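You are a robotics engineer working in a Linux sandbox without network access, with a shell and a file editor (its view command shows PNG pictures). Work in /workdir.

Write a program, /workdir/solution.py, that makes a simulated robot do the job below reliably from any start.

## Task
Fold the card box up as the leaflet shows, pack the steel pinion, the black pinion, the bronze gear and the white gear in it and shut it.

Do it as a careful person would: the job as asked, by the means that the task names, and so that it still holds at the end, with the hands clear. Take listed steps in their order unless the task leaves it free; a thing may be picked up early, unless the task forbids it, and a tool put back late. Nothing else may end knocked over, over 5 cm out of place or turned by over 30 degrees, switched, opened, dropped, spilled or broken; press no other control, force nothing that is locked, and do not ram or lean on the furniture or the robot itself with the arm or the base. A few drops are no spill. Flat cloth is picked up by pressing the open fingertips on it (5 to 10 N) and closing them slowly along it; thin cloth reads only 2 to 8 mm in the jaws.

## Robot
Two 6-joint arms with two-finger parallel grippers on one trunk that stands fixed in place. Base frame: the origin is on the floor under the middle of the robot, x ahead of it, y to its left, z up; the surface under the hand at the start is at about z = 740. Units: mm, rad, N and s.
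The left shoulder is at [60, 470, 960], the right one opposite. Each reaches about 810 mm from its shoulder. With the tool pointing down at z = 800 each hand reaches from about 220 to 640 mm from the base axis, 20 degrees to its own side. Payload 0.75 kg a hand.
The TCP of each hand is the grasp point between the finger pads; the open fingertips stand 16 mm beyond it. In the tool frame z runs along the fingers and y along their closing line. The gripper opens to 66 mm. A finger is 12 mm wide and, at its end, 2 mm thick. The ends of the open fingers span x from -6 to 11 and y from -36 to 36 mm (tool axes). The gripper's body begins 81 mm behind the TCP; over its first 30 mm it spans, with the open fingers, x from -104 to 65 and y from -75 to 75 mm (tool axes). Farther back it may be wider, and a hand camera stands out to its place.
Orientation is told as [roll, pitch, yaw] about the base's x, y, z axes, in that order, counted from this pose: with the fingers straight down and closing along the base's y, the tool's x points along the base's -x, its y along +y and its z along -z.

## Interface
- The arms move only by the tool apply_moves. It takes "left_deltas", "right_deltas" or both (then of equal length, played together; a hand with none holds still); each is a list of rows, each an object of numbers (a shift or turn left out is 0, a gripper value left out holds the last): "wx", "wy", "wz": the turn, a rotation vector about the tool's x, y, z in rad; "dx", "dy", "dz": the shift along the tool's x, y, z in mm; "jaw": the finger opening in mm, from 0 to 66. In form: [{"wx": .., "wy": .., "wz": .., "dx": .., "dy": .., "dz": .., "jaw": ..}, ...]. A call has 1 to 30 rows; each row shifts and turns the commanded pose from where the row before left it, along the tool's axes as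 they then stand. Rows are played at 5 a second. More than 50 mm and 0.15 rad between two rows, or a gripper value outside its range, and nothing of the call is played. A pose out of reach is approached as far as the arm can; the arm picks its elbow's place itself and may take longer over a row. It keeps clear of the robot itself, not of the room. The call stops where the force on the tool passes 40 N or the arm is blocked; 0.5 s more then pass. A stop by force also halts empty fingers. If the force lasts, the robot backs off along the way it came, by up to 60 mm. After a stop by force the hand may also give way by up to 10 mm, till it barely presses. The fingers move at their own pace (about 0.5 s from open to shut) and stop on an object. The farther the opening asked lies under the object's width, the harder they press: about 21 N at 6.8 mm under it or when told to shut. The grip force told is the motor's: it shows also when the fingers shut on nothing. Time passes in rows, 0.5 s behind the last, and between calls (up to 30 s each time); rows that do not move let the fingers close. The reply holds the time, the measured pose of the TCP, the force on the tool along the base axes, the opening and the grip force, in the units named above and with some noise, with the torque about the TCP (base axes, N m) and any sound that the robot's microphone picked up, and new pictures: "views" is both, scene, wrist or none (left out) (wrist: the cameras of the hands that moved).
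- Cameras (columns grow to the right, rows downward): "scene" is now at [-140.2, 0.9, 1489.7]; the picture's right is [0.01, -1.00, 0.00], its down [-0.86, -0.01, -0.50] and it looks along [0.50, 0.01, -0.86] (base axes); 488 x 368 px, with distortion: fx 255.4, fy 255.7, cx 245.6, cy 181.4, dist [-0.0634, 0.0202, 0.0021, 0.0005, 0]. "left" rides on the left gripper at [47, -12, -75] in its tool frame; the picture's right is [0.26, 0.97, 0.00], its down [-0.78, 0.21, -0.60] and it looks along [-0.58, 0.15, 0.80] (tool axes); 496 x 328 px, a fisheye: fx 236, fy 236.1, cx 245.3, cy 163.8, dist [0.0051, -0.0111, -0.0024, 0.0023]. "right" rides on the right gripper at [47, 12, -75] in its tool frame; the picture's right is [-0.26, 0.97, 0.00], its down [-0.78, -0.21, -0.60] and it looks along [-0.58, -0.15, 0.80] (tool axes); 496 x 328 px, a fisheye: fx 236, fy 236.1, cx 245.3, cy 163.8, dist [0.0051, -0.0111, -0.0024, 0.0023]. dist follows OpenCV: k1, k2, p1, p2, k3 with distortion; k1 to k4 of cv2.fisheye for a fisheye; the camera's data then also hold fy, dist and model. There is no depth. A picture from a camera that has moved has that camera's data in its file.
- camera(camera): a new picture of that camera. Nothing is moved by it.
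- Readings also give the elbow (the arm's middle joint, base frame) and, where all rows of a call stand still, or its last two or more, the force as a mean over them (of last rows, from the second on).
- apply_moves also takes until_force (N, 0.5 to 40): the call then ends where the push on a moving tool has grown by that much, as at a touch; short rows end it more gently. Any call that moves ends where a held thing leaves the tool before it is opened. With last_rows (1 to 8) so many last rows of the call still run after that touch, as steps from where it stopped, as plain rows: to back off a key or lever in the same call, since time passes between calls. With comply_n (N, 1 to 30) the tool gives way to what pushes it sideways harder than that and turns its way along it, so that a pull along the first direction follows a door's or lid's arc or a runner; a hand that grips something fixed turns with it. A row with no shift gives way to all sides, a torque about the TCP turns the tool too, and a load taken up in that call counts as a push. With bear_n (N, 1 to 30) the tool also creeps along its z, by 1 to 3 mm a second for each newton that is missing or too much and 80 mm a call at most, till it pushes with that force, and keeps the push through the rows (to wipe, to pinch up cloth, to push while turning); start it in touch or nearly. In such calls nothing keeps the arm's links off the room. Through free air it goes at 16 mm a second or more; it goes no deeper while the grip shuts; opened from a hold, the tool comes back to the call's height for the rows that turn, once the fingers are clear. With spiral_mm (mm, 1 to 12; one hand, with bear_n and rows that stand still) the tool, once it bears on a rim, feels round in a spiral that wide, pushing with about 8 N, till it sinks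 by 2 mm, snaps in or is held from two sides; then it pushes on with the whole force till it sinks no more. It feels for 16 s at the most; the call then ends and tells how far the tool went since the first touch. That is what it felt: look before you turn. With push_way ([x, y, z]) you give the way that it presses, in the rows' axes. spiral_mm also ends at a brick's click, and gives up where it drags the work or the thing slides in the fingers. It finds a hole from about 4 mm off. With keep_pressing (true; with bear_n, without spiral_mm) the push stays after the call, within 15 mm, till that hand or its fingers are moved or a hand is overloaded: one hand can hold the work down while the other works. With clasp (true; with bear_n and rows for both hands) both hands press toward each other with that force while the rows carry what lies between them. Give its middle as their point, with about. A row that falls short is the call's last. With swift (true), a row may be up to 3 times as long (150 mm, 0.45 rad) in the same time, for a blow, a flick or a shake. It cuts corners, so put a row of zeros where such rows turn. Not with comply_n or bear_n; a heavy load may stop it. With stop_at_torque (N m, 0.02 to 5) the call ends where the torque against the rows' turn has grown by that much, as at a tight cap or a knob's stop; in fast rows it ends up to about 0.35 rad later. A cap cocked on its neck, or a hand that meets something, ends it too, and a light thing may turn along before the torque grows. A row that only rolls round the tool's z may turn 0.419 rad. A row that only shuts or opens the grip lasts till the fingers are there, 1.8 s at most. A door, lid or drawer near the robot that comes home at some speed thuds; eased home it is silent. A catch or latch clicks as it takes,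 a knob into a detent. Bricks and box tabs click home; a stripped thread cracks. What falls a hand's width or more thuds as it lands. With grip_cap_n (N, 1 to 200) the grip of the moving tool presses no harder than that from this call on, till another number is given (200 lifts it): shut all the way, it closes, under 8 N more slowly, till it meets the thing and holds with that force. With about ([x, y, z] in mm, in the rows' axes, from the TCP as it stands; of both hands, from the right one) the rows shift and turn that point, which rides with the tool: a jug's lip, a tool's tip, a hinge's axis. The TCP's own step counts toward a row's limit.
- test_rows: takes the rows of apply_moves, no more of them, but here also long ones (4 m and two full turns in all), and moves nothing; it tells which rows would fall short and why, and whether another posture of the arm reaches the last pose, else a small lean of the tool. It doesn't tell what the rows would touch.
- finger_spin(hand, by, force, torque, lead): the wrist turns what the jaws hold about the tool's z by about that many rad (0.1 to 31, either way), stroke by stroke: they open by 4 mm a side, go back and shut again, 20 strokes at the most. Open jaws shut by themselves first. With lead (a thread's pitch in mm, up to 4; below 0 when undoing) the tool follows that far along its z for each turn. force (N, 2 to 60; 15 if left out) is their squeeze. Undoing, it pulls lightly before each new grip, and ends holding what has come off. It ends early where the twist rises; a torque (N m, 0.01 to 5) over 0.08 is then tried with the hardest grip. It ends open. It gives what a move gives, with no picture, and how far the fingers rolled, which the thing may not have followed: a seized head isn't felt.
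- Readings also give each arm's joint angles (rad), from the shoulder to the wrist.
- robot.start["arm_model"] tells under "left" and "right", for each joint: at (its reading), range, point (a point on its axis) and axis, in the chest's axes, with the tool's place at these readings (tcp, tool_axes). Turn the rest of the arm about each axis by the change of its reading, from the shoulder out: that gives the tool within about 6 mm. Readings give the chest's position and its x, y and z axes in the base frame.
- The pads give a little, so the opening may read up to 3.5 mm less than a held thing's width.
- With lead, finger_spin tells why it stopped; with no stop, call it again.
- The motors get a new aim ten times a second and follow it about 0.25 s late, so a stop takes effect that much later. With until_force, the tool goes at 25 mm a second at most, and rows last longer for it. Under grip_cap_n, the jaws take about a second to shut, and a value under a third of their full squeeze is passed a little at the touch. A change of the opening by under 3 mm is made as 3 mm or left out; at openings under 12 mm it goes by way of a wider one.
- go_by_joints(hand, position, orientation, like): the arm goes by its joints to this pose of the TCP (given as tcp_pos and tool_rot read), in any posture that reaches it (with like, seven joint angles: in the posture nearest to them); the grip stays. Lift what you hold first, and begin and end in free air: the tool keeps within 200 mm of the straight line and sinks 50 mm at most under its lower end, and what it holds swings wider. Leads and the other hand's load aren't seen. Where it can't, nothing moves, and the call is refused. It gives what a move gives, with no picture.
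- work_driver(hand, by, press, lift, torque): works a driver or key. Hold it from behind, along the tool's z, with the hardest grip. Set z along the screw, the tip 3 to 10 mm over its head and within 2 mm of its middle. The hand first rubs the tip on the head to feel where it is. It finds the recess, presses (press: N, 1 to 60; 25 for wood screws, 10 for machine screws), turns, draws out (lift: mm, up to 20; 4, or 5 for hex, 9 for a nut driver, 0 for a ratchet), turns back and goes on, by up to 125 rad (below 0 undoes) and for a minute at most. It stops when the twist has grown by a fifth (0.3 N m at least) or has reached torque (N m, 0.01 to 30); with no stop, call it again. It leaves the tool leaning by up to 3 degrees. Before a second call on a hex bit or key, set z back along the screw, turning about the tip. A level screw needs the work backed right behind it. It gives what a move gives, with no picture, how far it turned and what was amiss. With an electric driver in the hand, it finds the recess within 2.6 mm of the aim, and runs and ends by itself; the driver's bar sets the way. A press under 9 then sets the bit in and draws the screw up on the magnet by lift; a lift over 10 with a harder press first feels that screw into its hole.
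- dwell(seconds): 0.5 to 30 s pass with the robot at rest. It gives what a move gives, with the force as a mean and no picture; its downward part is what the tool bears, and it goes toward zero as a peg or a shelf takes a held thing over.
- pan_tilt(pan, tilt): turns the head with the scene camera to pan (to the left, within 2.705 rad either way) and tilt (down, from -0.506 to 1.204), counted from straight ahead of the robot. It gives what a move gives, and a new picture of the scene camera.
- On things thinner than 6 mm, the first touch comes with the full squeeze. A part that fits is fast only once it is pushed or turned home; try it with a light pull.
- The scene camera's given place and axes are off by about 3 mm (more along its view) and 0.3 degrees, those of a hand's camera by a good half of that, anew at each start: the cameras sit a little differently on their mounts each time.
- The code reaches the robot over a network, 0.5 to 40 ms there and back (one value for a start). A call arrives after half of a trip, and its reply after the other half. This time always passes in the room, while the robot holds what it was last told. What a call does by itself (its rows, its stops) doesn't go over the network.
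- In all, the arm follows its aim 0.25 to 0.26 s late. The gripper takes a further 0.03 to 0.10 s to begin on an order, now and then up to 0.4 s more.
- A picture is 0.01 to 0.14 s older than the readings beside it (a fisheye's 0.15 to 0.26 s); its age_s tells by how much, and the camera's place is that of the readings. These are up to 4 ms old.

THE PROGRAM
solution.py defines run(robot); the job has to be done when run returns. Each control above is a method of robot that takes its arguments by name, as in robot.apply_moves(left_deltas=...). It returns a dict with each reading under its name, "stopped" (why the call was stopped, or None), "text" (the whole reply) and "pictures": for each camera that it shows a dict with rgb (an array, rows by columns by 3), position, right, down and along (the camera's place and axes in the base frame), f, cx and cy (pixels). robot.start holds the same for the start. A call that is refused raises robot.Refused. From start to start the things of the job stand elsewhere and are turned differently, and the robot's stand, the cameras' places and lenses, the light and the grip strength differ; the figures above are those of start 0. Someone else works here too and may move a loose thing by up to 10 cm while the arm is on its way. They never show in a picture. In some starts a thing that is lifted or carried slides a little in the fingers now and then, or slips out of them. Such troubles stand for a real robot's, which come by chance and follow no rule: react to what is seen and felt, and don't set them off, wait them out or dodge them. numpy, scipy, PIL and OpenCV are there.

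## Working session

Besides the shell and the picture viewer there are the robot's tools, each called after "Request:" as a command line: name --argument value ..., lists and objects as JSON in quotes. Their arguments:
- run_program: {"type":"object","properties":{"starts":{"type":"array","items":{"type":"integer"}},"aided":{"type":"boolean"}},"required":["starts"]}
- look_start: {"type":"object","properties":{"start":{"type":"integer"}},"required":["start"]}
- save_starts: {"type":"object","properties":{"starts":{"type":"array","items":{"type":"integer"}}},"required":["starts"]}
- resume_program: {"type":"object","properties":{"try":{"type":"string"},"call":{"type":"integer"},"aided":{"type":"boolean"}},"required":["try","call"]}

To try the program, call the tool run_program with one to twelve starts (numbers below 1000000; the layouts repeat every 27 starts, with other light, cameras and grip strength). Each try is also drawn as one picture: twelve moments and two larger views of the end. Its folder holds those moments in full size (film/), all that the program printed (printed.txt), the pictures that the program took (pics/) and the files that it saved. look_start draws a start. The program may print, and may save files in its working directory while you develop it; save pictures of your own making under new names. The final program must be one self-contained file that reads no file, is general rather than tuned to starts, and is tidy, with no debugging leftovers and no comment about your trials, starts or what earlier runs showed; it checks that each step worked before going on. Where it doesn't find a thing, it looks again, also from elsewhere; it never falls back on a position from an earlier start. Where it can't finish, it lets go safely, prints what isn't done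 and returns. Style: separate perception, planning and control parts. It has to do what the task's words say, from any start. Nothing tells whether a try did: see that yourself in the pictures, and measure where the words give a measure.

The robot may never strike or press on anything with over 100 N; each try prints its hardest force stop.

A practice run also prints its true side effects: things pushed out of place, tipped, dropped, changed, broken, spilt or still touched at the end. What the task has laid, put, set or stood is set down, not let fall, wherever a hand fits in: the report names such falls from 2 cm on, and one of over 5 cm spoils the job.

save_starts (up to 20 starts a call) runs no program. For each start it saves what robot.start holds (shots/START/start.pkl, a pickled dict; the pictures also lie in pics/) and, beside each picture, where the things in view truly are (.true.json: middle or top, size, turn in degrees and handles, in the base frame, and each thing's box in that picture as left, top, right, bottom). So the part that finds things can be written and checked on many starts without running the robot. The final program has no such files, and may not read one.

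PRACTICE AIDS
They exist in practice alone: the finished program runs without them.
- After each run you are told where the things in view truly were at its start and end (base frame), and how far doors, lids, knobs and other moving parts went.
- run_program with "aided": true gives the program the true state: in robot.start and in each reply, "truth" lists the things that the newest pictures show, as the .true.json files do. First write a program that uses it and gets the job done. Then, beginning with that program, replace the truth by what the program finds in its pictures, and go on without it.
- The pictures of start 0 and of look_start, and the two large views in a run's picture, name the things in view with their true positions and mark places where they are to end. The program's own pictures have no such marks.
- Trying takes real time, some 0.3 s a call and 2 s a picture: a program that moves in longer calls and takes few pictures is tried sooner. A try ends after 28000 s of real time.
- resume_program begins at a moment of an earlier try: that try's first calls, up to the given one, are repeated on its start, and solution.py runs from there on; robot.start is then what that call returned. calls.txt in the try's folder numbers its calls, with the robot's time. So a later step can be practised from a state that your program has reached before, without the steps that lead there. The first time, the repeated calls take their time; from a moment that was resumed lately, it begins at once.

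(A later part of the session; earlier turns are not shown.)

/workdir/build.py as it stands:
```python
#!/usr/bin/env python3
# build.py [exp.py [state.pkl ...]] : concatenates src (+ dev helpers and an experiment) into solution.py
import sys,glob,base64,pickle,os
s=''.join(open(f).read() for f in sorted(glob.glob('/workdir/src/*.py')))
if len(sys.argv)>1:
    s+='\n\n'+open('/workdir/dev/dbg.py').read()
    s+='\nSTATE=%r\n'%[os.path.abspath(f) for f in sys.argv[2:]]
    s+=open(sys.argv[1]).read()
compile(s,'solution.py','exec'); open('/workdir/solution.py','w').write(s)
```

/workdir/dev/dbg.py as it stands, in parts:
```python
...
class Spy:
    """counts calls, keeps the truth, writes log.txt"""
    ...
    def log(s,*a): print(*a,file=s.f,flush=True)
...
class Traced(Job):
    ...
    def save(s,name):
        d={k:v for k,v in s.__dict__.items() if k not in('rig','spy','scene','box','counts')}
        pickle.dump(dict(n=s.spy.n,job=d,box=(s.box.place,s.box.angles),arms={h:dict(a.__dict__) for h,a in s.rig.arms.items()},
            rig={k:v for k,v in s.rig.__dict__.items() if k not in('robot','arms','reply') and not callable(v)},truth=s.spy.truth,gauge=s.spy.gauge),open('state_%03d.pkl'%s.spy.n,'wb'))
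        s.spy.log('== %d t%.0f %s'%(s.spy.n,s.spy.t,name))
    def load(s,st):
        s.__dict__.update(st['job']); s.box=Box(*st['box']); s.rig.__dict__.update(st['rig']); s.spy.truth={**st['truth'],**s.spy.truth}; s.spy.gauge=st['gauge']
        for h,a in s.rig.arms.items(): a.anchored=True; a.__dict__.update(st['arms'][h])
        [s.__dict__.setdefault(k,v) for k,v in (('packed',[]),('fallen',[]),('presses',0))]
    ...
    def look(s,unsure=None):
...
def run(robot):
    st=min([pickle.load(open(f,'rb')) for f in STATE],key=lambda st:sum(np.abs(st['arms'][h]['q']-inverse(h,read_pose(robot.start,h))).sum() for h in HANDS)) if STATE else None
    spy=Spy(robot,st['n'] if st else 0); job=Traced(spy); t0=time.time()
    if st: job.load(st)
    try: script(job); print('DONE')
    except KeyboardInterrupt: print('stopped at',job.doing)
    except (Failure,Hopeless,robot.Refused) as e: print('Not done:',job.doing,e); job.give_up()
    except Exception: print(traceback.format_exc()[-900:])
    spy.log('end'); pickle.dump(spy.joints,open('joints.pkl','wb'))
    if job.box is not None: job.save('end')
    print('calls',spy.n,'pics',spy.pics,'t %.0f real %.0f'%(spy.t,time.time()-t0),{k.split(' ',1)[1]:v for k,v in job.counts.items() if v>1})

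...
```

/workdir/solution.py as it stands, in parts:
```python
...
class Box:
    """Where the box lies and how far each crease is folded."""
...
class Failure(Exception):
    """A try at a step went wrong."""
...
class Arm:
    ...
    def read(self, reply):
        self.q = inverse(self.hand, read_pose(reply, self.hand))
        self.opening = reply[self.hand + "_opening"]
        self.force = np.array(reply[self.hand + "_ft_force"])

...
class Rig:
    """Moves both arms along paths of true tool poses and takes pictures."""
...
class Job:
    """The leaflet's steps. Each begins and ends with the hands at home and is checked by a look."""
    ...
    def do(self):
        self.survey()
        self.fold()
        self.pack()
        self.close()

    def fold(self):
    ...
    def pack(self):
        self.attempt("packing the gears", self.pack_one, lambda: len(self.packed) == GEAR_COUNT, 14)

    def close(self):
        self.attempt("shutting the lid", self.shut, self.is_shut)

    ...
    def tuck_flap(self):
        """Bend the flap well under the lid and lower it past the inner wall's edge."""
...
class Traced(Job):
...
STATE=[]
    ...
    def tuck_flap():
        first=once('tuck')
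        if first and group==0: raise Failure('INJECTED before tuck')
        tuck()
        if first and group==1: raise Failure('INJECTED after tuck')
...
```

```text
AttributeError: Can't get local object 'script.<locals>.tuck_flap'

Traceback (most recent call last):
  File "solution.py", line 1807, in run
    if job.box is not None: job.save('end')
                            ~~~~~~~~^^^^^^^
  File "solution.py", line 1764, in save
    pickle.dump(dict(n=s.spy.n,job=d,box=(s.box.place,s.box.angles),arms={h:dict(a.__dict__) for h,a in s.rig.arms.items()},
    ~~~~~~~~~~~^^^^^^^^^^^^^^^^^^^^^^^^^^^^^^^^^^^^^^^^^^^^^^^^^^^^^^^^^^^^^^^^^^^^^^^^^^^^^^^^^^^^^^^^^^^^^^^^^^^^^^^^^^^^^
AttributeError: Can't get local object 'script.<locals>.tuck_flap'

start 341: the program crashed; ended at 85 s after 50 calls; force stops 0; side effects: none; picture: runs/068_start341/film.png
truly, at the start (base frame, mm): card box middle [316.0, 78.0, 741.0], turned 33.0 degrees; steel pinion middle [522.0, 225.0, 749.0], turned -134.0 degrees; card box inside top [315.0, 79.0, 743.0], turned 33.0 degrees; black pinion middle [506.0, 82.0, 749.0], turned 122.0 degrees; bronze gear middle [513.0, -49.0, 749.0], turned -73.0 degrees; white gear middle [538.0, -154.0, 749.0], turned -90.0 degrees; card box left front ear middle [285.0, -71.0, 741.0], turned to -0.0 degrees (shut 90.0, open 0.0); card box inner wall middle [409.0, -62.0, 741.0], turned to -0.0 degrees (shut 90.0, open 0.0); card box wall top middle [392.0, -37.0, 741.0], turned to -0.0 degrees (shut 90.0, open 0.0); card box back wall middle [257.0, 168.0, 741.0], turned to -0.0 degrees (shut 90.0, open 0.0); card box front wall middle [376.0, -12.0, 741.0], turned to -0.0 degrees (shut 90.0, open 0.0); card box right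 back ear middle [347.0, 227.0, 741.0], turned to 0.0 degrees (shut 90.0, open 0.0); card box right side middle [407.0, 138.0, 741.0], turned to -0.0 degrees (shut 90.0, open 0.0); card box lid middle [200.0, 254.0, 741.0], turned to -0.0 degrees (shut 90.0, open 0.0); card box left back ear middle [167.0, 108.0, 741.0], turned to 0.0 degrees (shut 90.0, open 0.0); card box right lid wing middle [279.0, 311.0, 741.0], turned to 0.0 degrees (shut 90.0, open 0.0)
truly, at the end (base frame, mm): card box middle [316.0, 78.0, 741.0], turned 33.0 degrees; steel pinion middle [522.0, 225.0, 749.0], turned -134.0 degrees; card box inside top [315.0, 79.0, 743.0], turned 33.0 degrees; black pinion middle [506.0, 82.0, 749.0], turned 122.0 degrees; bronze gear middle [513.0, -49.0, 749.0], turned -73.0 degrees; white gear middle [538.0, -154.0, 749.0], turned -90.0 degrees; card box right lid wing middle [279.0, 311.0, 741.0], turned to 0.0 degrees (shut 90.0, open 0.0); card box lid flap middle [146.0, 336.0, 741.0], turned to 0.0 degrees (shut 90.0, open 0.0); card box lid middle [200.0, 254.0, 741.0], turned to -0.0 degrees (shut 90.0, open 0.0); card box right back ear middle [347.0, 227.0, 741.0], turned to 0.0 degrees (shut 90.0, open 0.0); card box back wall middle [257.0, 168.0, 741.0], turned to -0.0 degrees (shut 90.0, open 0.0); card box left lid wing middle [117.0, 203.0, 741.0], turned to 0.0 degrees (shut 90.0, open 0.0); card box right side middle [407.0, 138.0, 741.0], turned to -0.0 degrees (shut 90.0, open 0.0); wax tub middle [730.0, 530.0, 773.0], turned -90.0 degrees
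truly, parts that move: card box left front ear turns from 90 (shut) to 0 (open) degrees: -0 at the start, -0 to -0 on the way, -0 at the end; card box inner wall turns from 90 (shut) to 0 (open) degrees: -0 at the start, -0 to -0 on the way, -0 at the end; card box wall top turns from 90 (shut) to 0 (open) degrees: -0 at the start, -0 to -0 on the way, -0 at the end; card box back wall turns from 90 (shut) to 0 (open) degrees: -0 at the start, -0 to -0 on the way, -0 at the end; card box front wall turns from 90 (shut) to 0 (open) degrees: -0 at the start, -0 to -0 on the way, -0 at the end; card box right back ear turns from 90 (shut) to 0 (open) degrees: 0 at the start, 0 to 0 on the way, 0 at the end; card box right side turns from 90 (shut) to 0 (open) degrees: -0 at the start, -0 to -0 on the way, -0 at the end; card box lid turns from 90 (shut) to 0 (open) degrees: -0 at the start, -0 to -0 on the way, -0 at the end
group 2
solution.py", line 1114, in attempt
    action()
    ~~~~~~^^
  File "solution.py", line 1773, in traced
    s.save(name); s.counts[name]=s.counts.get(name,0)+1
    ~~~~~~^^^^^^
  File "solution.py", line 1764, in save
    pickle.dump(dict(n=s.spy.n,job=d,box=(s.box.place,s.box.angles),arms={h:dict(a.__dict__) for h,a in s.rig.arms.items()},
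    ~~~~~~~~~~~^^^^^^^^^^^^^^^^^^^^^^^^^^^^^^^^^^^^^^^^^^^^^^^^^^^^^^^^^^^^^^^^^^^^^^^^^^^^^^^^^^^^^^^^^^^^^^^^^^^^^^^^^^^^^
        rig={k:v for k,v in s.rig.__dict__.items() if k not in('robot','arms','reply') and not callable(v)},truth=s.spy.truth,gauge=s.spy.gauge),open('state_%03d.pkl'%s.spy.n,'wb'))
        ^^^^^^^^^^^^^^^^^^^^^^^^^^^^^^^^^^^^^^^^^^^^^^^^^^^^^^^^^^^^^^^^^^^^^^^^^^^^^^^^^^^^^^^^^^^^^^^^^^^^^^^^^^^^^^^^^^^^^^^^^^^^^^^^^^^^^^^^^^^^^^^^^^^^^^^^^^^^^^^^^^^^^^^^^^^^^
AttributeError: Can't get local object 'script.<locals>.tuck_flap'

Traceback (most recent call last):
  File "solution.py", line 1807, in run
    if job.box is not None: job.save('end')
                            ~~~~~~~~^^^^^^^
  File "solution.py", line 1764, in save
    pickle.dump(dict(n=s.spy.n,job=d,box=(s.box.place,s.box.angles),arms={h:dict(a.__dict__) for h,a in s.rig.arms.items()},
    ~~~~~~~~~~~^^^^^^^^^^^^^^^^^^^^^^^^^^^^^^^^^^^^^^^^^^^^^^^^^^^^^^^^^^^^^^^^^^^^^^^^^^^^^^^^^^^^^^^^^^^^^^^^^^^^^^^^^^^^^
AttributeError: Can't get local object 'script.<locals>.tuck_flap'

start 342: the program crashed; ended at 87 s after 50 calls; force stops 0; side effects: none; picture: runs/068_start342/film.png
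truly, at the start (base frame, mm): card box middle [269.0, -22.0, 741.0], turned -17.0 degrees; steel pinion middle [494.0, -222.0, 749.0], turned 72.0 degrees; card box inside top [269.0, -20.0, 743.0], turned -17.0 degrees; black pinion middle [507.0, 32.0, 749.0], turned -69.0 degrees; bronze gear middle [487.0, 114.0, 749.0], turned 65.0 degrees; white gear middle [456.0, -102.0, 749.0], turned 82.0 degrees; card box back wall middle [301.0, 82.0, 741.0], turned to -0.0 degrees (shut 90.0, open 0.0); card box lid middle [331.0, 180.0, 741.0], turned to 0.0 degrees (shut 90.0, open 0.0); card box right front ear middle [340.0, -157.0, 741.0], turned to -0.0 degrees (shut 90.0, open 0.0); card box right back ear middle [404.0, 49.0, 741.0], turned to 0.0 degrees (shut 90.0, open 0.0); card box right lid wing middle [425.0, 154.0, 741.0], turned to 0.0 degrees (shut 90.0, open 0.0); card box left back ear middle [197.0, 113.0, 741.0], turned to 0.0 degrees (shut 90.0, open 0.0); card box left lid wing middle [239.0, 212.0, 741.0], turned to 0.0 degrees (shut 90.0, open 0.0); card box right side middle [372.0, -54.0, 741.0], turned to -0.0 degrees (shut 90.0, open 0.0); card box wall top middle [228.0, -154.0, 741.0], turned to -0.0 degrees (shut 90.0, open 0.0); card box front wall middle [237.0, -125.0, 741.0], turned to -0.0 degrees (shut 90.0, open 0.0)
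truly, at the end (base frame, mm): card box middle [269.0, -22.0, 741.0], turned -17.0 degrees; steel pinion middle [494.0, -222.0, 749.0], turned 72.0 degrees; card box inside top [269.0, -20.0, 743.0], turned -17.0 degrees; black pinion middle [507.0, 32.0, 749.0], turned -69.0 degrees; bronze gear middle [487.0, 114.0, 749.0], turned 65.0 degrees; white gear middle [456.0, -102.0, 749.0], turned 82.0 degrees; card box lid flap middle [360.0, 274.0, 741.0], turned to 0.0 degrees (shut 90.0, open 0.0); card box left lid wing middle [239.0, 212.0, 741.0], turned to 0.0 degrees (shut 90.0, open 0.0); card box lid middle [331.0, 180.0, 741.0], turned to 0.0 degrees (shut 90.0, open 0.0); card box inner wall middle [219.0, -182.0, 741.0], turned to -0.0 degrees (shut 90.0, open 0.0); card box right front ear middle [340.0, -157.0, 741.0], turned to -0.0 degrees (shut 90.0, open 0.0); card box wall top middle [228.0, -154.0, 741.0], turned to -0.0 degrees (shut 90.0, open 0.0); card box right lid wing middle [425.0, 154.0, 741.0], turned to 0.0 degrees (shut 90.0, open 0.0); card box front wall middle [237.0, -125.0, 741.0], turned to -0.0 degrees (shut 90.0, open 0.0)
truly, parts that move: card box back wall turns from 90 (shut) to 0 (open) degrees: -0 at the start, -0 to -0 on the way, -0 at the end; card box lid turns from 90 (shut) to 0 (open) degrees: 0 at the start, 0 to 0 on the way, 0 at the end; card box right front ear turns from 90 (shut) to 0 (open) degrees: -0 at the start, -0 to -0 on the way, -0 at the end; card box right back ear turns from 90 (shut) to 0 (open) degrees: 0 at the start, 0 to 0 on the way, 0 at the end; card box right lid wing turns from 90 (shut) to 0 (open) degrees: 0 at the start, 0 to 0 on the way, 0 at the end; card box left back ear turns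 from 90 (shut) to 0 (open) degrees: 0 at the start, 0 to 0 on the way, 0 at the end; card box left lid wing turns from 90 (shut) to 0 (open) degrees: 0 at the start, 0 to 0 on the way, 0 at the end; card box right side turns from 90 (shut) to 0 (open) degrees: -0 at the start, -0 to -0 on the way, -0 at the end
group 1
solution.py", line 1114, in attempt
    action()
    ~~~~~~^^
  File "solution.py", line 1773, in traced
    s.save(name); s.counts[name]=s.counts.get(name,0)+1
    ~~~~~~^^^^^^
  File "solution.py", line 1764, in save
    pickle.dump(dict(n=s.spy.n,job=d,box=(s.box.place,s.box.angles),arms={h:dict(a.__dict__) for h,a in s.rig.arms.items()},
    ~~~~~~~~~~~^^^^^^^^^^^^^^^^^^^^^^^^^^^^^^^^^^^^^^^^^^^^^^^^^^^^^^^^^^^^^^^^^^^^^^^^^^^^^^^^^^^^^^^^^^^^^^^^^^^^^^^^^^^^^
        rig={k:v for k,v in s.rig.__dict__.items() if k not in('robot','arms','reply') and not callable(v)},truth=s.spy.truth,gauge=s.spy.gauge),open('state_%03d.pkl'%s.spy.n,'wb'))
        ^^^^^^^^^^^^^^^^^^^^^^^^^^^^^^^^^^^^^^^^^^^^^^^^^^^^^^^^^^^^^^^^^^^^^^^^^^^^^^^^^^^^^^^^^^^^^^^^^^^^^^^^^^^^^^^^^^^^^^^^^^^^^^^^^^^^^^^^^^^^^^^^^^^^^^^^^^^^^^^^^^^^^^^^^^^^^
AttributeError: Can't get local object 'script.<locals>.tuck_flap'

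Traceback (most recent call last):
  File "solution.py", line 1807, in run
    if job.box is not None: job.save('end')
                            ~~~~~~~~^^^^^^^
  File "solution.py", line 1764, in save
    pickle.dump(dict(n=s.spy.n,job=d,box=(s.box.place,s.box.angles),arms={h:dict(a.__dict__) for h,a in s.rig.arms.items()},
    ~~~~~~~~~~~^^^^^^^^^^^^^^^^^^^^^^^^^^^^^^^^^^^^^^^^^^^^^^^^^^^^^^^^^^^^^^^^^^^^^^^^^^^^^^^^^^^^^^^^^^^^^^^^^^^^^^^^^^^^^
AttributeError: Can't get local object 'script.<locals>.tuck_flap'

start 343: the program crashed; ended at 87 s after 50 calls; force stops 0; side effects: none; picture: runs/068_start343/film.png
truly, at the start (base frame, mm): card box middle [330.0, -117.0, 741.0], turned -16.0 degrees; steel pinion middle [518.0, 217.0, 749.0], turned 156.0 degrees; card box inside top [331.0, -116.0, 743.0], turned -16.0 degrees; black pinion middle [549.0, 77.0, 749.0], turned -112.0 degrees; bronze gear middle [551.0, -3.0, 749.0], turned 179.0 degrees; white gear middle [529.0, -175.0, 749.0], turned -103.0 degrees; card box lid middle [388.0, 86.0, 741.0], turned to 0.0 degrees (shut 90.0, open 0.0); card box left lid wing middle [296.0, 116.0, 741.0], turned to 0.0 degrees (shut 90.0, open 0.0); card box back wall middle [360.0, -13.0, 741.0], turned to -0.0 degrees (shut 90.0, open 0.0); card box left back ear middle [256.0, 16.0, 741.0], turned to 0.0 degrees (shut 90.0, open 0.0); card box lid flap middle [415.0, 180.0, 741.0], turned to 0.0 degrees (shut 90.0, open 0.0); card box right lid wing middle [483.0, 62.0, 741.0], turned to 0.0 degrees (shut 90.0, open 0.0); card box front wall middle [301.0, -221.0, 741.0], turned to -0.0 degrees (shut 90.0, open 0.0); card box right back ear middle [464.0, -43.0, 741.0], turned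 to 0.0 degrees (shut 90.0, open 0.0); card box right side middle [434.0, -147.0, 741.0], turned to -0.0 degrees (shut 90.0, open 0.0); card box left side middle [226.0, -87.0, 741.0], turned to -0.0 degrees (shut 90.0, open 0.0)
truly, at the end (base frame, mm): card box middle [330.0, -117.0, 741.0], turned -16.0 degrees; steel pinion middle [518.0, 217.0, 749.0], turned 156.0 degrees; card box inside top [331.0, -116.0, 743.0], turned -16.0 degrees; black pinion middle [549.0, 77.0, 749.0], turned -112.0 degrees; bronze gear middle [551.0, -3.0, 749.0], turned 179.0 degrees; white gear middle [529.0, -175.0, 749.0], turned -103.0 degrees; card box inner wall middle [284.0, -278.0, 741.0], turned to -0.0 degrees (shut 90.0, open 0.0); card box wall top middle [292.0, -250.0, 741.0], turned to -0.0 degrees (shut 90.0, open 0.0); card box right front ear middle [405.0, -250.0, 741.0], turned to -0.0 degrees (shut 90.0, open 0.0); card box front wall middle [301.0, -221.0, 741.0], turned to -0.0 degrees (shut 90.0, open 0.0); card box left front ear middle [197.0, -191.0, 741.0], turned to -0.0 degrees (shut 90.0, open 0.0); card box lid flap middle [415.0, 180.0, 741.0], turned to 0.0 degrees (shut 90.0, open 0.0); card box right side middle [434.0, -147.0, 741.0], turned to -0.0 degrees (shut 90.0, open 0.0); card box left lid wing middle [296.0, 116.0, 741.0], turned to 0.0 degrees (shut 90.0, open 0.0)
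truly, parts that move: card box lid turns from 90 (shut) to 0 (open) degrees: 0 at the start, 0 to 0 on the way, 0 at the end; card box left lid wing turns from 90 (shut) to 0 (open) degrees: 0 at the start, 0 to 0 on the way, 0 at the end; card box back wall turns from 90 (shut) to 0 (open) degrees: -0 at the start, -0 to -0 on the way, -0 at the end; card box left back ear turns from 90 (shut) to 0 (open) degrees: 0 at the start, 0 to 0 on the way, 0 at the end; card box lid flap turns from 90 (shut) to 0 (open) degrees: 0 at the start, 0 to 0 on the way, 0 at the end; card box right lid wing turns from 90 (shut) to 0 (open) degrees: 0 at the start, 0 to 0 on the way, 0 at the end; card box front wall turns from 90 (shut) to 0 (open) degrees: -0 at the start, -0 to -0 on the way, -0 at the end; card box right back ear turns from 90 (shut) to 0 (open) degrees: 0 at the start, 0 to 0 on the way, 0 at the end
group 3
solution.py", line 1114, in attempt
    action()
    ~~~~~~^^
  File "solution.py", line 1773, in traced
    s.save(name); s.counts[name]=s.counts.get(name,0)+1
    ~~~~~~^^^^^^
  File "solution.py", line 1764, in save
    pickle.dump(dict(n=s.spy.n,job=d,box=(s.box.place,s.box.angles),arms={h:dict(a.__dict__) for h,a in s.rig.arms.items()},
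    ~~~~~~~~~~~^^^^^^^^^^^^^^^^^^^^^^^^^^^^^^^^^^^^^^^^^^^^^^^^^^^^^^^^^^^^^^^^^^^^^^^^^^^^^^^^^^^^^^^^^^^^^^^^^^^^^^^^^^^^^
        rig={k:v for k,v in s.rig.__dict__.items() if k not in('robot','arms','reply') and not callable(v)},truth=s.spy.truth,gauge=s.spy.gauge),open('state_%03d.pkl'%s.spy.n,'wb'))
        ^^^^^^^^^^^^^^^^^^^^^^^^^^^^^^^^^^^^^^^^^^^^^^^^^^^^^^^^^^^^^^^^^^^^^^^^^^^^^^^^^^^^^^^^^^^^^^^^^^^^^^^^^^^^^^^^^^^^^^^^^^^^^^^^^^^^^^^^^^^^^^^^^^^^^^^^^^^^^^^^^^^^^^^^^^^^^
AttributeError: Can't get local object 'script.<locals>.tuck_flap'

Traceback (most recent call last):
  File "solution.py", line 1807, in run
    if job.box is not None: job.save('end')
                            ~~~~~~~~^^^^^^^
  File "solution.py", line 1764, in save
    pickle.dump(dict(n=s.spy.n,job=d,box=(s.box.place,s.box.angles),arms={h:dict(a.__dict__) for h,a in s.rig.arms.items()},
    ~~~~~~~~~~~^^^^^^^^^^^^^^^^^^^^^^^^^^^^^^^^^^^^^^^^^^^^^^^^^^^^^^^^^^^^^^^^^^^^^^^^^^^^^^^^^^^^^^^^^^^^^^^^^^^^^^^^^^^^^
AttributeError: Can't get local object 'script.<locals>.tuck_flap'

start 344: the program crashed; ended at 87 s after 50 calls; force stops 0; side effects: none; picture: runs/068_start344/film.png
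truly, at the start (base frame, mm): card box middle [339.0, -81.0, 741.0], turned 1.0 degrees; steel pinion middle [497.0, 198.0, 749.0], turned 14.0 degrees; card box inside top [339.0, -79.0, 743.0], turned 1.0 degrees; black pinion middle [498.0, 93.0, 749.0], turned -64.0 degrees; bronze gear middle [505.0, -22.0, 749.0], turned -8.0 degrees; white gear middle [534.0, -116.0, 749.0], turned -58.0 degrees; card box lid flap middle [334.0, 229.0, 741.0], turned to 0.0 degrees (shut 90.0, open 0.0); card box lid middle [336.0, 131.0, 741.0], turned to 0.0 degrees (shut 90.0, open 0.0); card box right lid wing middle [433.0, 136.0, 741.0], turned to 0.0 degrees (shut 90.0, open 0.0); card box left lid wing middle [238.0, 132.0, 741.0], turned to 0.0 degrees (shut 90.0, open 0.0); card box back wall middle [337.0, 28.0, 741.0], turned to -0.0 degrees (shut 90.0, open 0.0); card box front wall middle [341.0, -189.0, 741.0], turned to -0.0 degrees (shut 90.0, open 0.0); card box wall top middle [341.0, -219.0, 741.0], turned to -0.0 degrees (shut 90.0, open 0.0); card box right back ear middle [445.0, 29.0, 741.0], turned to 0.0 degrees (shut 90.0, open 0.0); card box left front ear middle [233.0, -190.0, 741.0], turned to -0.0 degrees (shut 90.0, open 0.0); card box inner wall middle [342.0, -248.0, 741.0], turned to -0.0 degrees (shut 90.0, open 0.0)
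truly, at the end (base frame, mm): card box middle [339.0, -81.0, 741.0], turned 1.0 degrees; steel pinion middle [497.0, 198.0, 749.0], turned 14.0 degrees; card box inside top [339.0, -79.0, 743.0], turned 1.0 degrees; black pinion middle [498.0, 93.0, 749.0], turned -64.0 degrees; bronze gear middle [505.0, -22.0, 749.0], turned -8.0 degrees; white gear middle [534.0, -116.0, 749.0], turned -58.0 degrees; card box inner wall middle [342.0, -248.0, 741.0], turned to -0.0 degrees (shut 90.0, open 0.0); card box lid flap middle [334.0, 229.0, 741.0], turned to 0.0 degrees (shut 90.0, open 0.0); card box wall top middle [341.0, -219.0, 741.0], turned to -0.0 degrees (shut 90.0, open 0.0); card box front wall middle [341.0, -189.0, 741.0], turned to -0.0 degrees (shut 90.0, open 0.0); card box left front ear middle [233.0, -190.0, 741.0], turned to -0.0 degrees (shut 90.0, open 0.0); card box right front ear middle [449.0, -186.0, 741.0], turned to -0.0 degrees (shut 90.0, open 0.0); card box lid middle [336.0, 131.0, 741.0], turned to 0.0 degrees (shut 90.0, open 0.0); card box left lid wing middle [238.0, 132.0, 741.0], turned to 0.0 degrees (shut 90.0, open 0.0); card box right lid wing middle [433.0, 136.0, 741.0], turned to 0.0 degrees (shut 90.0, open 0.0)
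truly, parts that move: card box lid flap turns from 90 (shut) to 0 (open) degrees: 0 at the start, 0 to 0 on the way, 0 at the end; card box lid turns from 90 (shut) to 0 (open) degrees: 0 at the start, 0 to 0 on the way, 0 at the end; card box right lid wing turns from 90 (shut) to 0 (open) degrees: 0 at the start, 0 to 0 on the way, 0 at the end; card box left lid wing turns from 90 (shut) to 0 (open) degrees: 0 at the start, 0 to 0 on the way, 0 at the end; card box back wall turns from 90 (shut) to 0 (open) degrees: -0 at the start, -0 to -0 on the way, -0 at the end; card box front wall turns from 90 (shut) to 0 (open) degrees: -0 at the start, -0 to -0 on the way, -0 at the end; card box wall top turns from 90 (shut) to 0 (open) degrees: -0 at the start, -0 to -0 on the way, -0 at the end; card box right back ear turns from 90 (shut) to 0 (open) degrees: 0 at the start, 0 to 0 on the way, 0 at the end
group 1
solution.py", line 1114, in attempt
    action()
    ~~~~~~^^
  File "solution.py", line 1773, in traced
    s.save(name); s.counts[name]=s.counts.get(name,0)+1
    ~~~~~~^^^^^^
  File "solution.py", line 1764, in save
    pickle.dump(dict(n=s.spy.n,job=d,box=(s.box.place,s.box.angles),arms={h:dict(a.__dict__) for h,a in s.rig.arms.items()},
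    ~~~~~~~~~~~^^^^^^^^^^^^^^^^^^^^^^^^^^^^^^^^^^^^^^^^^^^^^^^^^^^^^^^^^^^^^^^^^^^^^^^^^^^^^^^^^^^^^^^^^^^^^^^^^^^^^^^^^^^^^
        rig={k:v for k,v in s.rig.__dict__.items() if k not in('robot','arms','reply') and not callable(v)},truth=s.spy.truth,gauge=s.spy.gauge),open('state_%03d.pkl'%s.spy.n,'wb'))
        ^^^^^^^^^^^^^^^^^^^^^^^^^^^^^^^^^^^^^^^^^^^^^^^^^^^^^^^^^^^^^^^^^^^^^^^^^^^^^^^^^^^^^^^^^^^^^^^^^^^^^^^^^^^^^^^^^^^^^^^^^^^^^^^^^^^^^^^^^^^^^^^^^^^^^^^^^^^^^^^^^^^^^^^^^^^^^
AttributeError: Can't get local object 'script.<locals>.tuck_flap'

Traceback (most recent call last):
  File "solution.py", line 1807, in run
    if job.box is not None: job.save('end')
                            ~~~~~~~~^^^^^^^
  File "solution.py", line 1764, in save
    pickle.dump(dict(n=s.spy.n,job=d,box=(s.box.place,s.box.angles),arms={h:dict(a.__dict__) for h,a in s.rig.arms.items()},
    ~~~~~~~~~~~^^^^^^^^^^^^^^^^^^^^^^^^^^^^^^^^^^^^^^^^^^^^^^^^^^^^^^^^^^^^^^^^^^^^^^^^^^^^^^^^^^^^^^^^^^^^^^^^^^^^^^^^^^^^^
AttributeError: Can't get local object 'script.<locals>.tuck_flap'

start 345: the program crashed; ended at 86 s after 50 calls; force stops 0; side effects: none; picture: runs/068_start345/film.png
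truly, at the start (base frame, mm): card box middle [327.0, -9.0, 741.0], turned -27.0 degrees; steel pinion middle [569.0, 97.0, 749.0], turned 27.0 degrees; card box inside top [328.0, -8.0, 743.0], turned -27.0 degrees; black pinion middle [557.0, 198.0, 749.0], turned -14.0 degrees; bronze gear middle [545.0, -72.0, 749.0], turned 109.0 degrees; white gear middle [556.0, -229.0, 749.0], turned 121.0 degrees; card box lid middle [422.0, 179.0, 741.0], turned to -0.0 degrees (shut 90.0, open 0.0); card box back wall middle [376.0, 87.0, 741.0], turned to -0.0 degrees (shut 90.0, open 0.0); card box left lid wing middle [337.0, 226.0, 741.0], turned to 0.0 degrees (shut 90.0, open 0.0); card box right lid wing middle [511.0, 138.0, 741.0], turned to 0.0 degrees (shut 90.0, open 0.0); card box left back ear middle [279.0, 135.0, 741.0], turned to 0.0 degrees (shut 90.0, open 0.0); card box right back ear middle [472.0, 38.0, 741.0], turned to 0.0 degrees (shut 90.0, open 0.0); card box lid flap middle [466.0, 267.0, 741.0], turned to 0.0 degrees (shut 90.0, open 0.0); card box left side middle [230.0, 39.0, 741.0], turned to -0.0 degrees (shut 90.0, open 0.0); card box right side middle [423.0, -58.0, 741.0], turned to -0.0 degrees (shut 90.0, open 0.0); card box right front ear middle [375.0, -154.0, 741.0], turned to -0.0 degrees (shut 90.0, open 0.0)
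truly, at the end (base frame, mm): card box middle [327.0, -9.0, 741.0], turned -27.0 degrees; steel pinion middle [569.0, 97.0, 749.0], turned 27.0 degrees; card box inside top [328.0, -8.0, 743.0], turned -27.0 degrees; black pinion middle [557.0, 198.0, 749.0], turned -14.0 degrees; bronze gear middle [545.0, -72.0, 749.0], turned 109.0 degrees; white gear middle [556.0, -229.0, 749.0], turned 121.0 degrees; card box left lid wing middle [337.0, 226.0, 741.0], turned to 0.0 degrees (shut 90.0, open 0.0); card box lid flap middle [466.0, 267.0, 741.0], turned to 0.0 degrees (shut 90.0, open 0.0); card box lid middle [422.0, 179.0, 741.0], turned to -0.0 degrees (shut 90.0, open 0.0); card box inner wall middle [251.0, -159.0, 741.0], turned to 0.0 degrees (shut 90.0, open 0.0); card box right front ear middle [375.0, -154.0, 741.0], turned to -0.0 degrees (shut 90.0, open 0.0); card box left back ear middle [279.0, 135.0, 741.0], turned to 0.0 degrees (shut 90.0, open 0.0); card box wall top middle [265.0, -133.0, 741.0], turned to 0.0 degrees (shut 90.0, open 0.0)
truly, parts that move: card box lid turns from 90 (shut) to 0 (open) degrees: -0 at the start, -0 to -0 on the way, -0 at the end; card box back wall turns from 90 (shut) to 0 (open) degrees: -0 at the start, -0 to -0 on the way, -0 at the end; card box left lid wing turns from 90 (shut) to 0 (open) degrees: 0 at the start, 0 to 0 on the way, 0 at the end; card box right lid wing turns from 90 (shut) to 0 (open) degrees: 0 at the start, 0 to 0 on the way, 0 at the end; card box left back ear turns from 90 (shut) to 0 (open) degrees: 0 at the start, 0 to 0 on the way, 0 at the end; card box right back ear turns from 90 (shut) to 0 (open) degrees: 0 at the start, 0 to 0 on the way, 0 at the end; card box lid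 flap turns from 90 (shut) to 0 (open) degrees: 0 at the start, 0 to 0 on the way, 0 at the end; card box left side turns from 90 (shut) to 0 (open) degrees: -0 at the start, -0 to -0 on the way, -0 at the end
group 1
solution.py", line 1114, in attempt
    action()
    ~~~~~~^^
  File "solution.py", line 1773, in traced
    s.save(name); s.counts[name]=s.counts.get(name,0)+1
    ~~~~~~^^^^^^
  File "solution.py", line 1764, in save
    pickle.dump(dict(n=s.spy.n,job=d,box=(s.box.place,s.box.angles),arms={h:dict(a.__dict__) for h,a in s.rig.arms.items()},
    ~~~~~~~~~~~^^^^^^^^^^^^^^^^^^^^^^^^^^^^^^^^^^^^^^^^^^^^^^^^^^^^^^^^^^^^^^^^^^^^^^^^^^^^^^^^^^^^^^^^^^^^^^^^^^^^^^^^^^^^^
        rig={k:v for k,v in s.rig.__dict__.items() if k not in('robot','arms','reply') and not callable(v)},truth=s.spy.truth,gauge=s.spy.gauge),open('state_%03d.pkl'%s.spy.n,'wb'))
        ^^^^^^^^^^^^^^^^^^^^^^^^^^^^^^^^^^^^^^^^^^^^^^^^^^^^^^^^^^^^^^^^^^^^^^^^^^^^^^^^^^^^^^^^^^^^^^^^^^^^^^^^^^^^^^^^^^^^^^^^^^^^^^^^^^^^^^^^^^^^^^^^^^^^^^^^^^^^^^^^^^^^^^^^^^^^^
AttributeError: Can't get local object 'script.<locals>.tuck_flap'

Traceback (most recent call last):
  File "solution.py", line 1807, in run
    if job.box is not None: job.save('end')
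                            ~~~~~~~~^^^^^^^
  File "solution.py", line 1764, in save
    pickle.dump(dict(n=s.spy.n,job=d,box=(s.box.place,s.box.angles),arms={h:dict(a.__dict__) for h,a in s.rig.arms.items()},
    ~~~~~~~~~~~^^^^^^^^^^^^^^^^^^^^^^^^^^^^^^^^^^^^^^^^^^^^^^^^^^^^^^^^^^^^^^^^^^^^^^^^^^^^^^^^^^^^^^^^^^^^^^^^^^^^^^^^^^^^^
AttributeError: Can't get local object 'script.<locals>.tuck_flap'
```

```bash
cd /workdir && cat > dev/inject.py <<'E'

# spoil first tries on purpose, to exercise the retry branches
USED=set(); GROUP=[None]
def once(k):
    first=k not in USED; USED.add(k); return first
def tuck_flap_(job):
    first=once('tuck')
    if first and GROUP[0]==0: raise Failure('INJECTED before tuck')
    Job.tuck_flap(job)
    if first and GROUP[0]==1: raise Failure('INJECTED after tuck')
Traced.tuck_flap=tuck_flap_
play0=Rig.play
def play_(rig,paths,*a,**k):
    if GROUP[0]==2 and k.get('together') and sys._getframe(1).f_code.co_name=='roll_front' and once('roll'): raise Failure('INJECTED before pull')
    return play0(rig,paths,*a,**k)
Rig.play=play_
def script(job):
    GROUP[0]={1:GROUP_ONE(job)}.get(g:=int(abs(job.rig.reply['left_tcp_pos'][0]*10)+abs(job.rig.reply['right_tcp_pos'][1]*10))%4,g)
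    print('group',GROUP[0]); job.spy.log('group',GROUP[0])
    if STATE: job.look(); job.fold(); job.pack(); job.close()
    else: job.do()
def GROUP_ONE(job): return int(abs(job.rig.reply['left_tcp_pos'][1]*10))%2
E
python - <<'E'
s=open('/workdir/dev/dbg.py').read()
s=s.replace("    if job.box is not None: job.save('end')\n","    try: job.save('end')\n    except Exception as e: print('no end state',repr(e)[:80])\n").replace("print(traceback.format_exc()[-900:])","print(traceback.format_exc()[-500:].replace('^',''))")
open('/workdir/dev/dbg.py','w').write(s)
E
./build.py dev/inject.py && cd tmp && python - <<'E'
import pickle
exec(open('/workdir/solution.py').read())
R=type('R',(),dict(start=pickle.load(open('/workdir/shots/0/start.pkl','rb')),Refused=ValueError))()
spy=Spy(R); job=Traced(spy); job.box=Box((300,0,0)); job.do=None; del job.do; Job.do=lambda s:s.save('x'); script(job); print('ok')
E
rm -f state_000.pkl log.txt; cd ..
```

```text
group 0
ok
```

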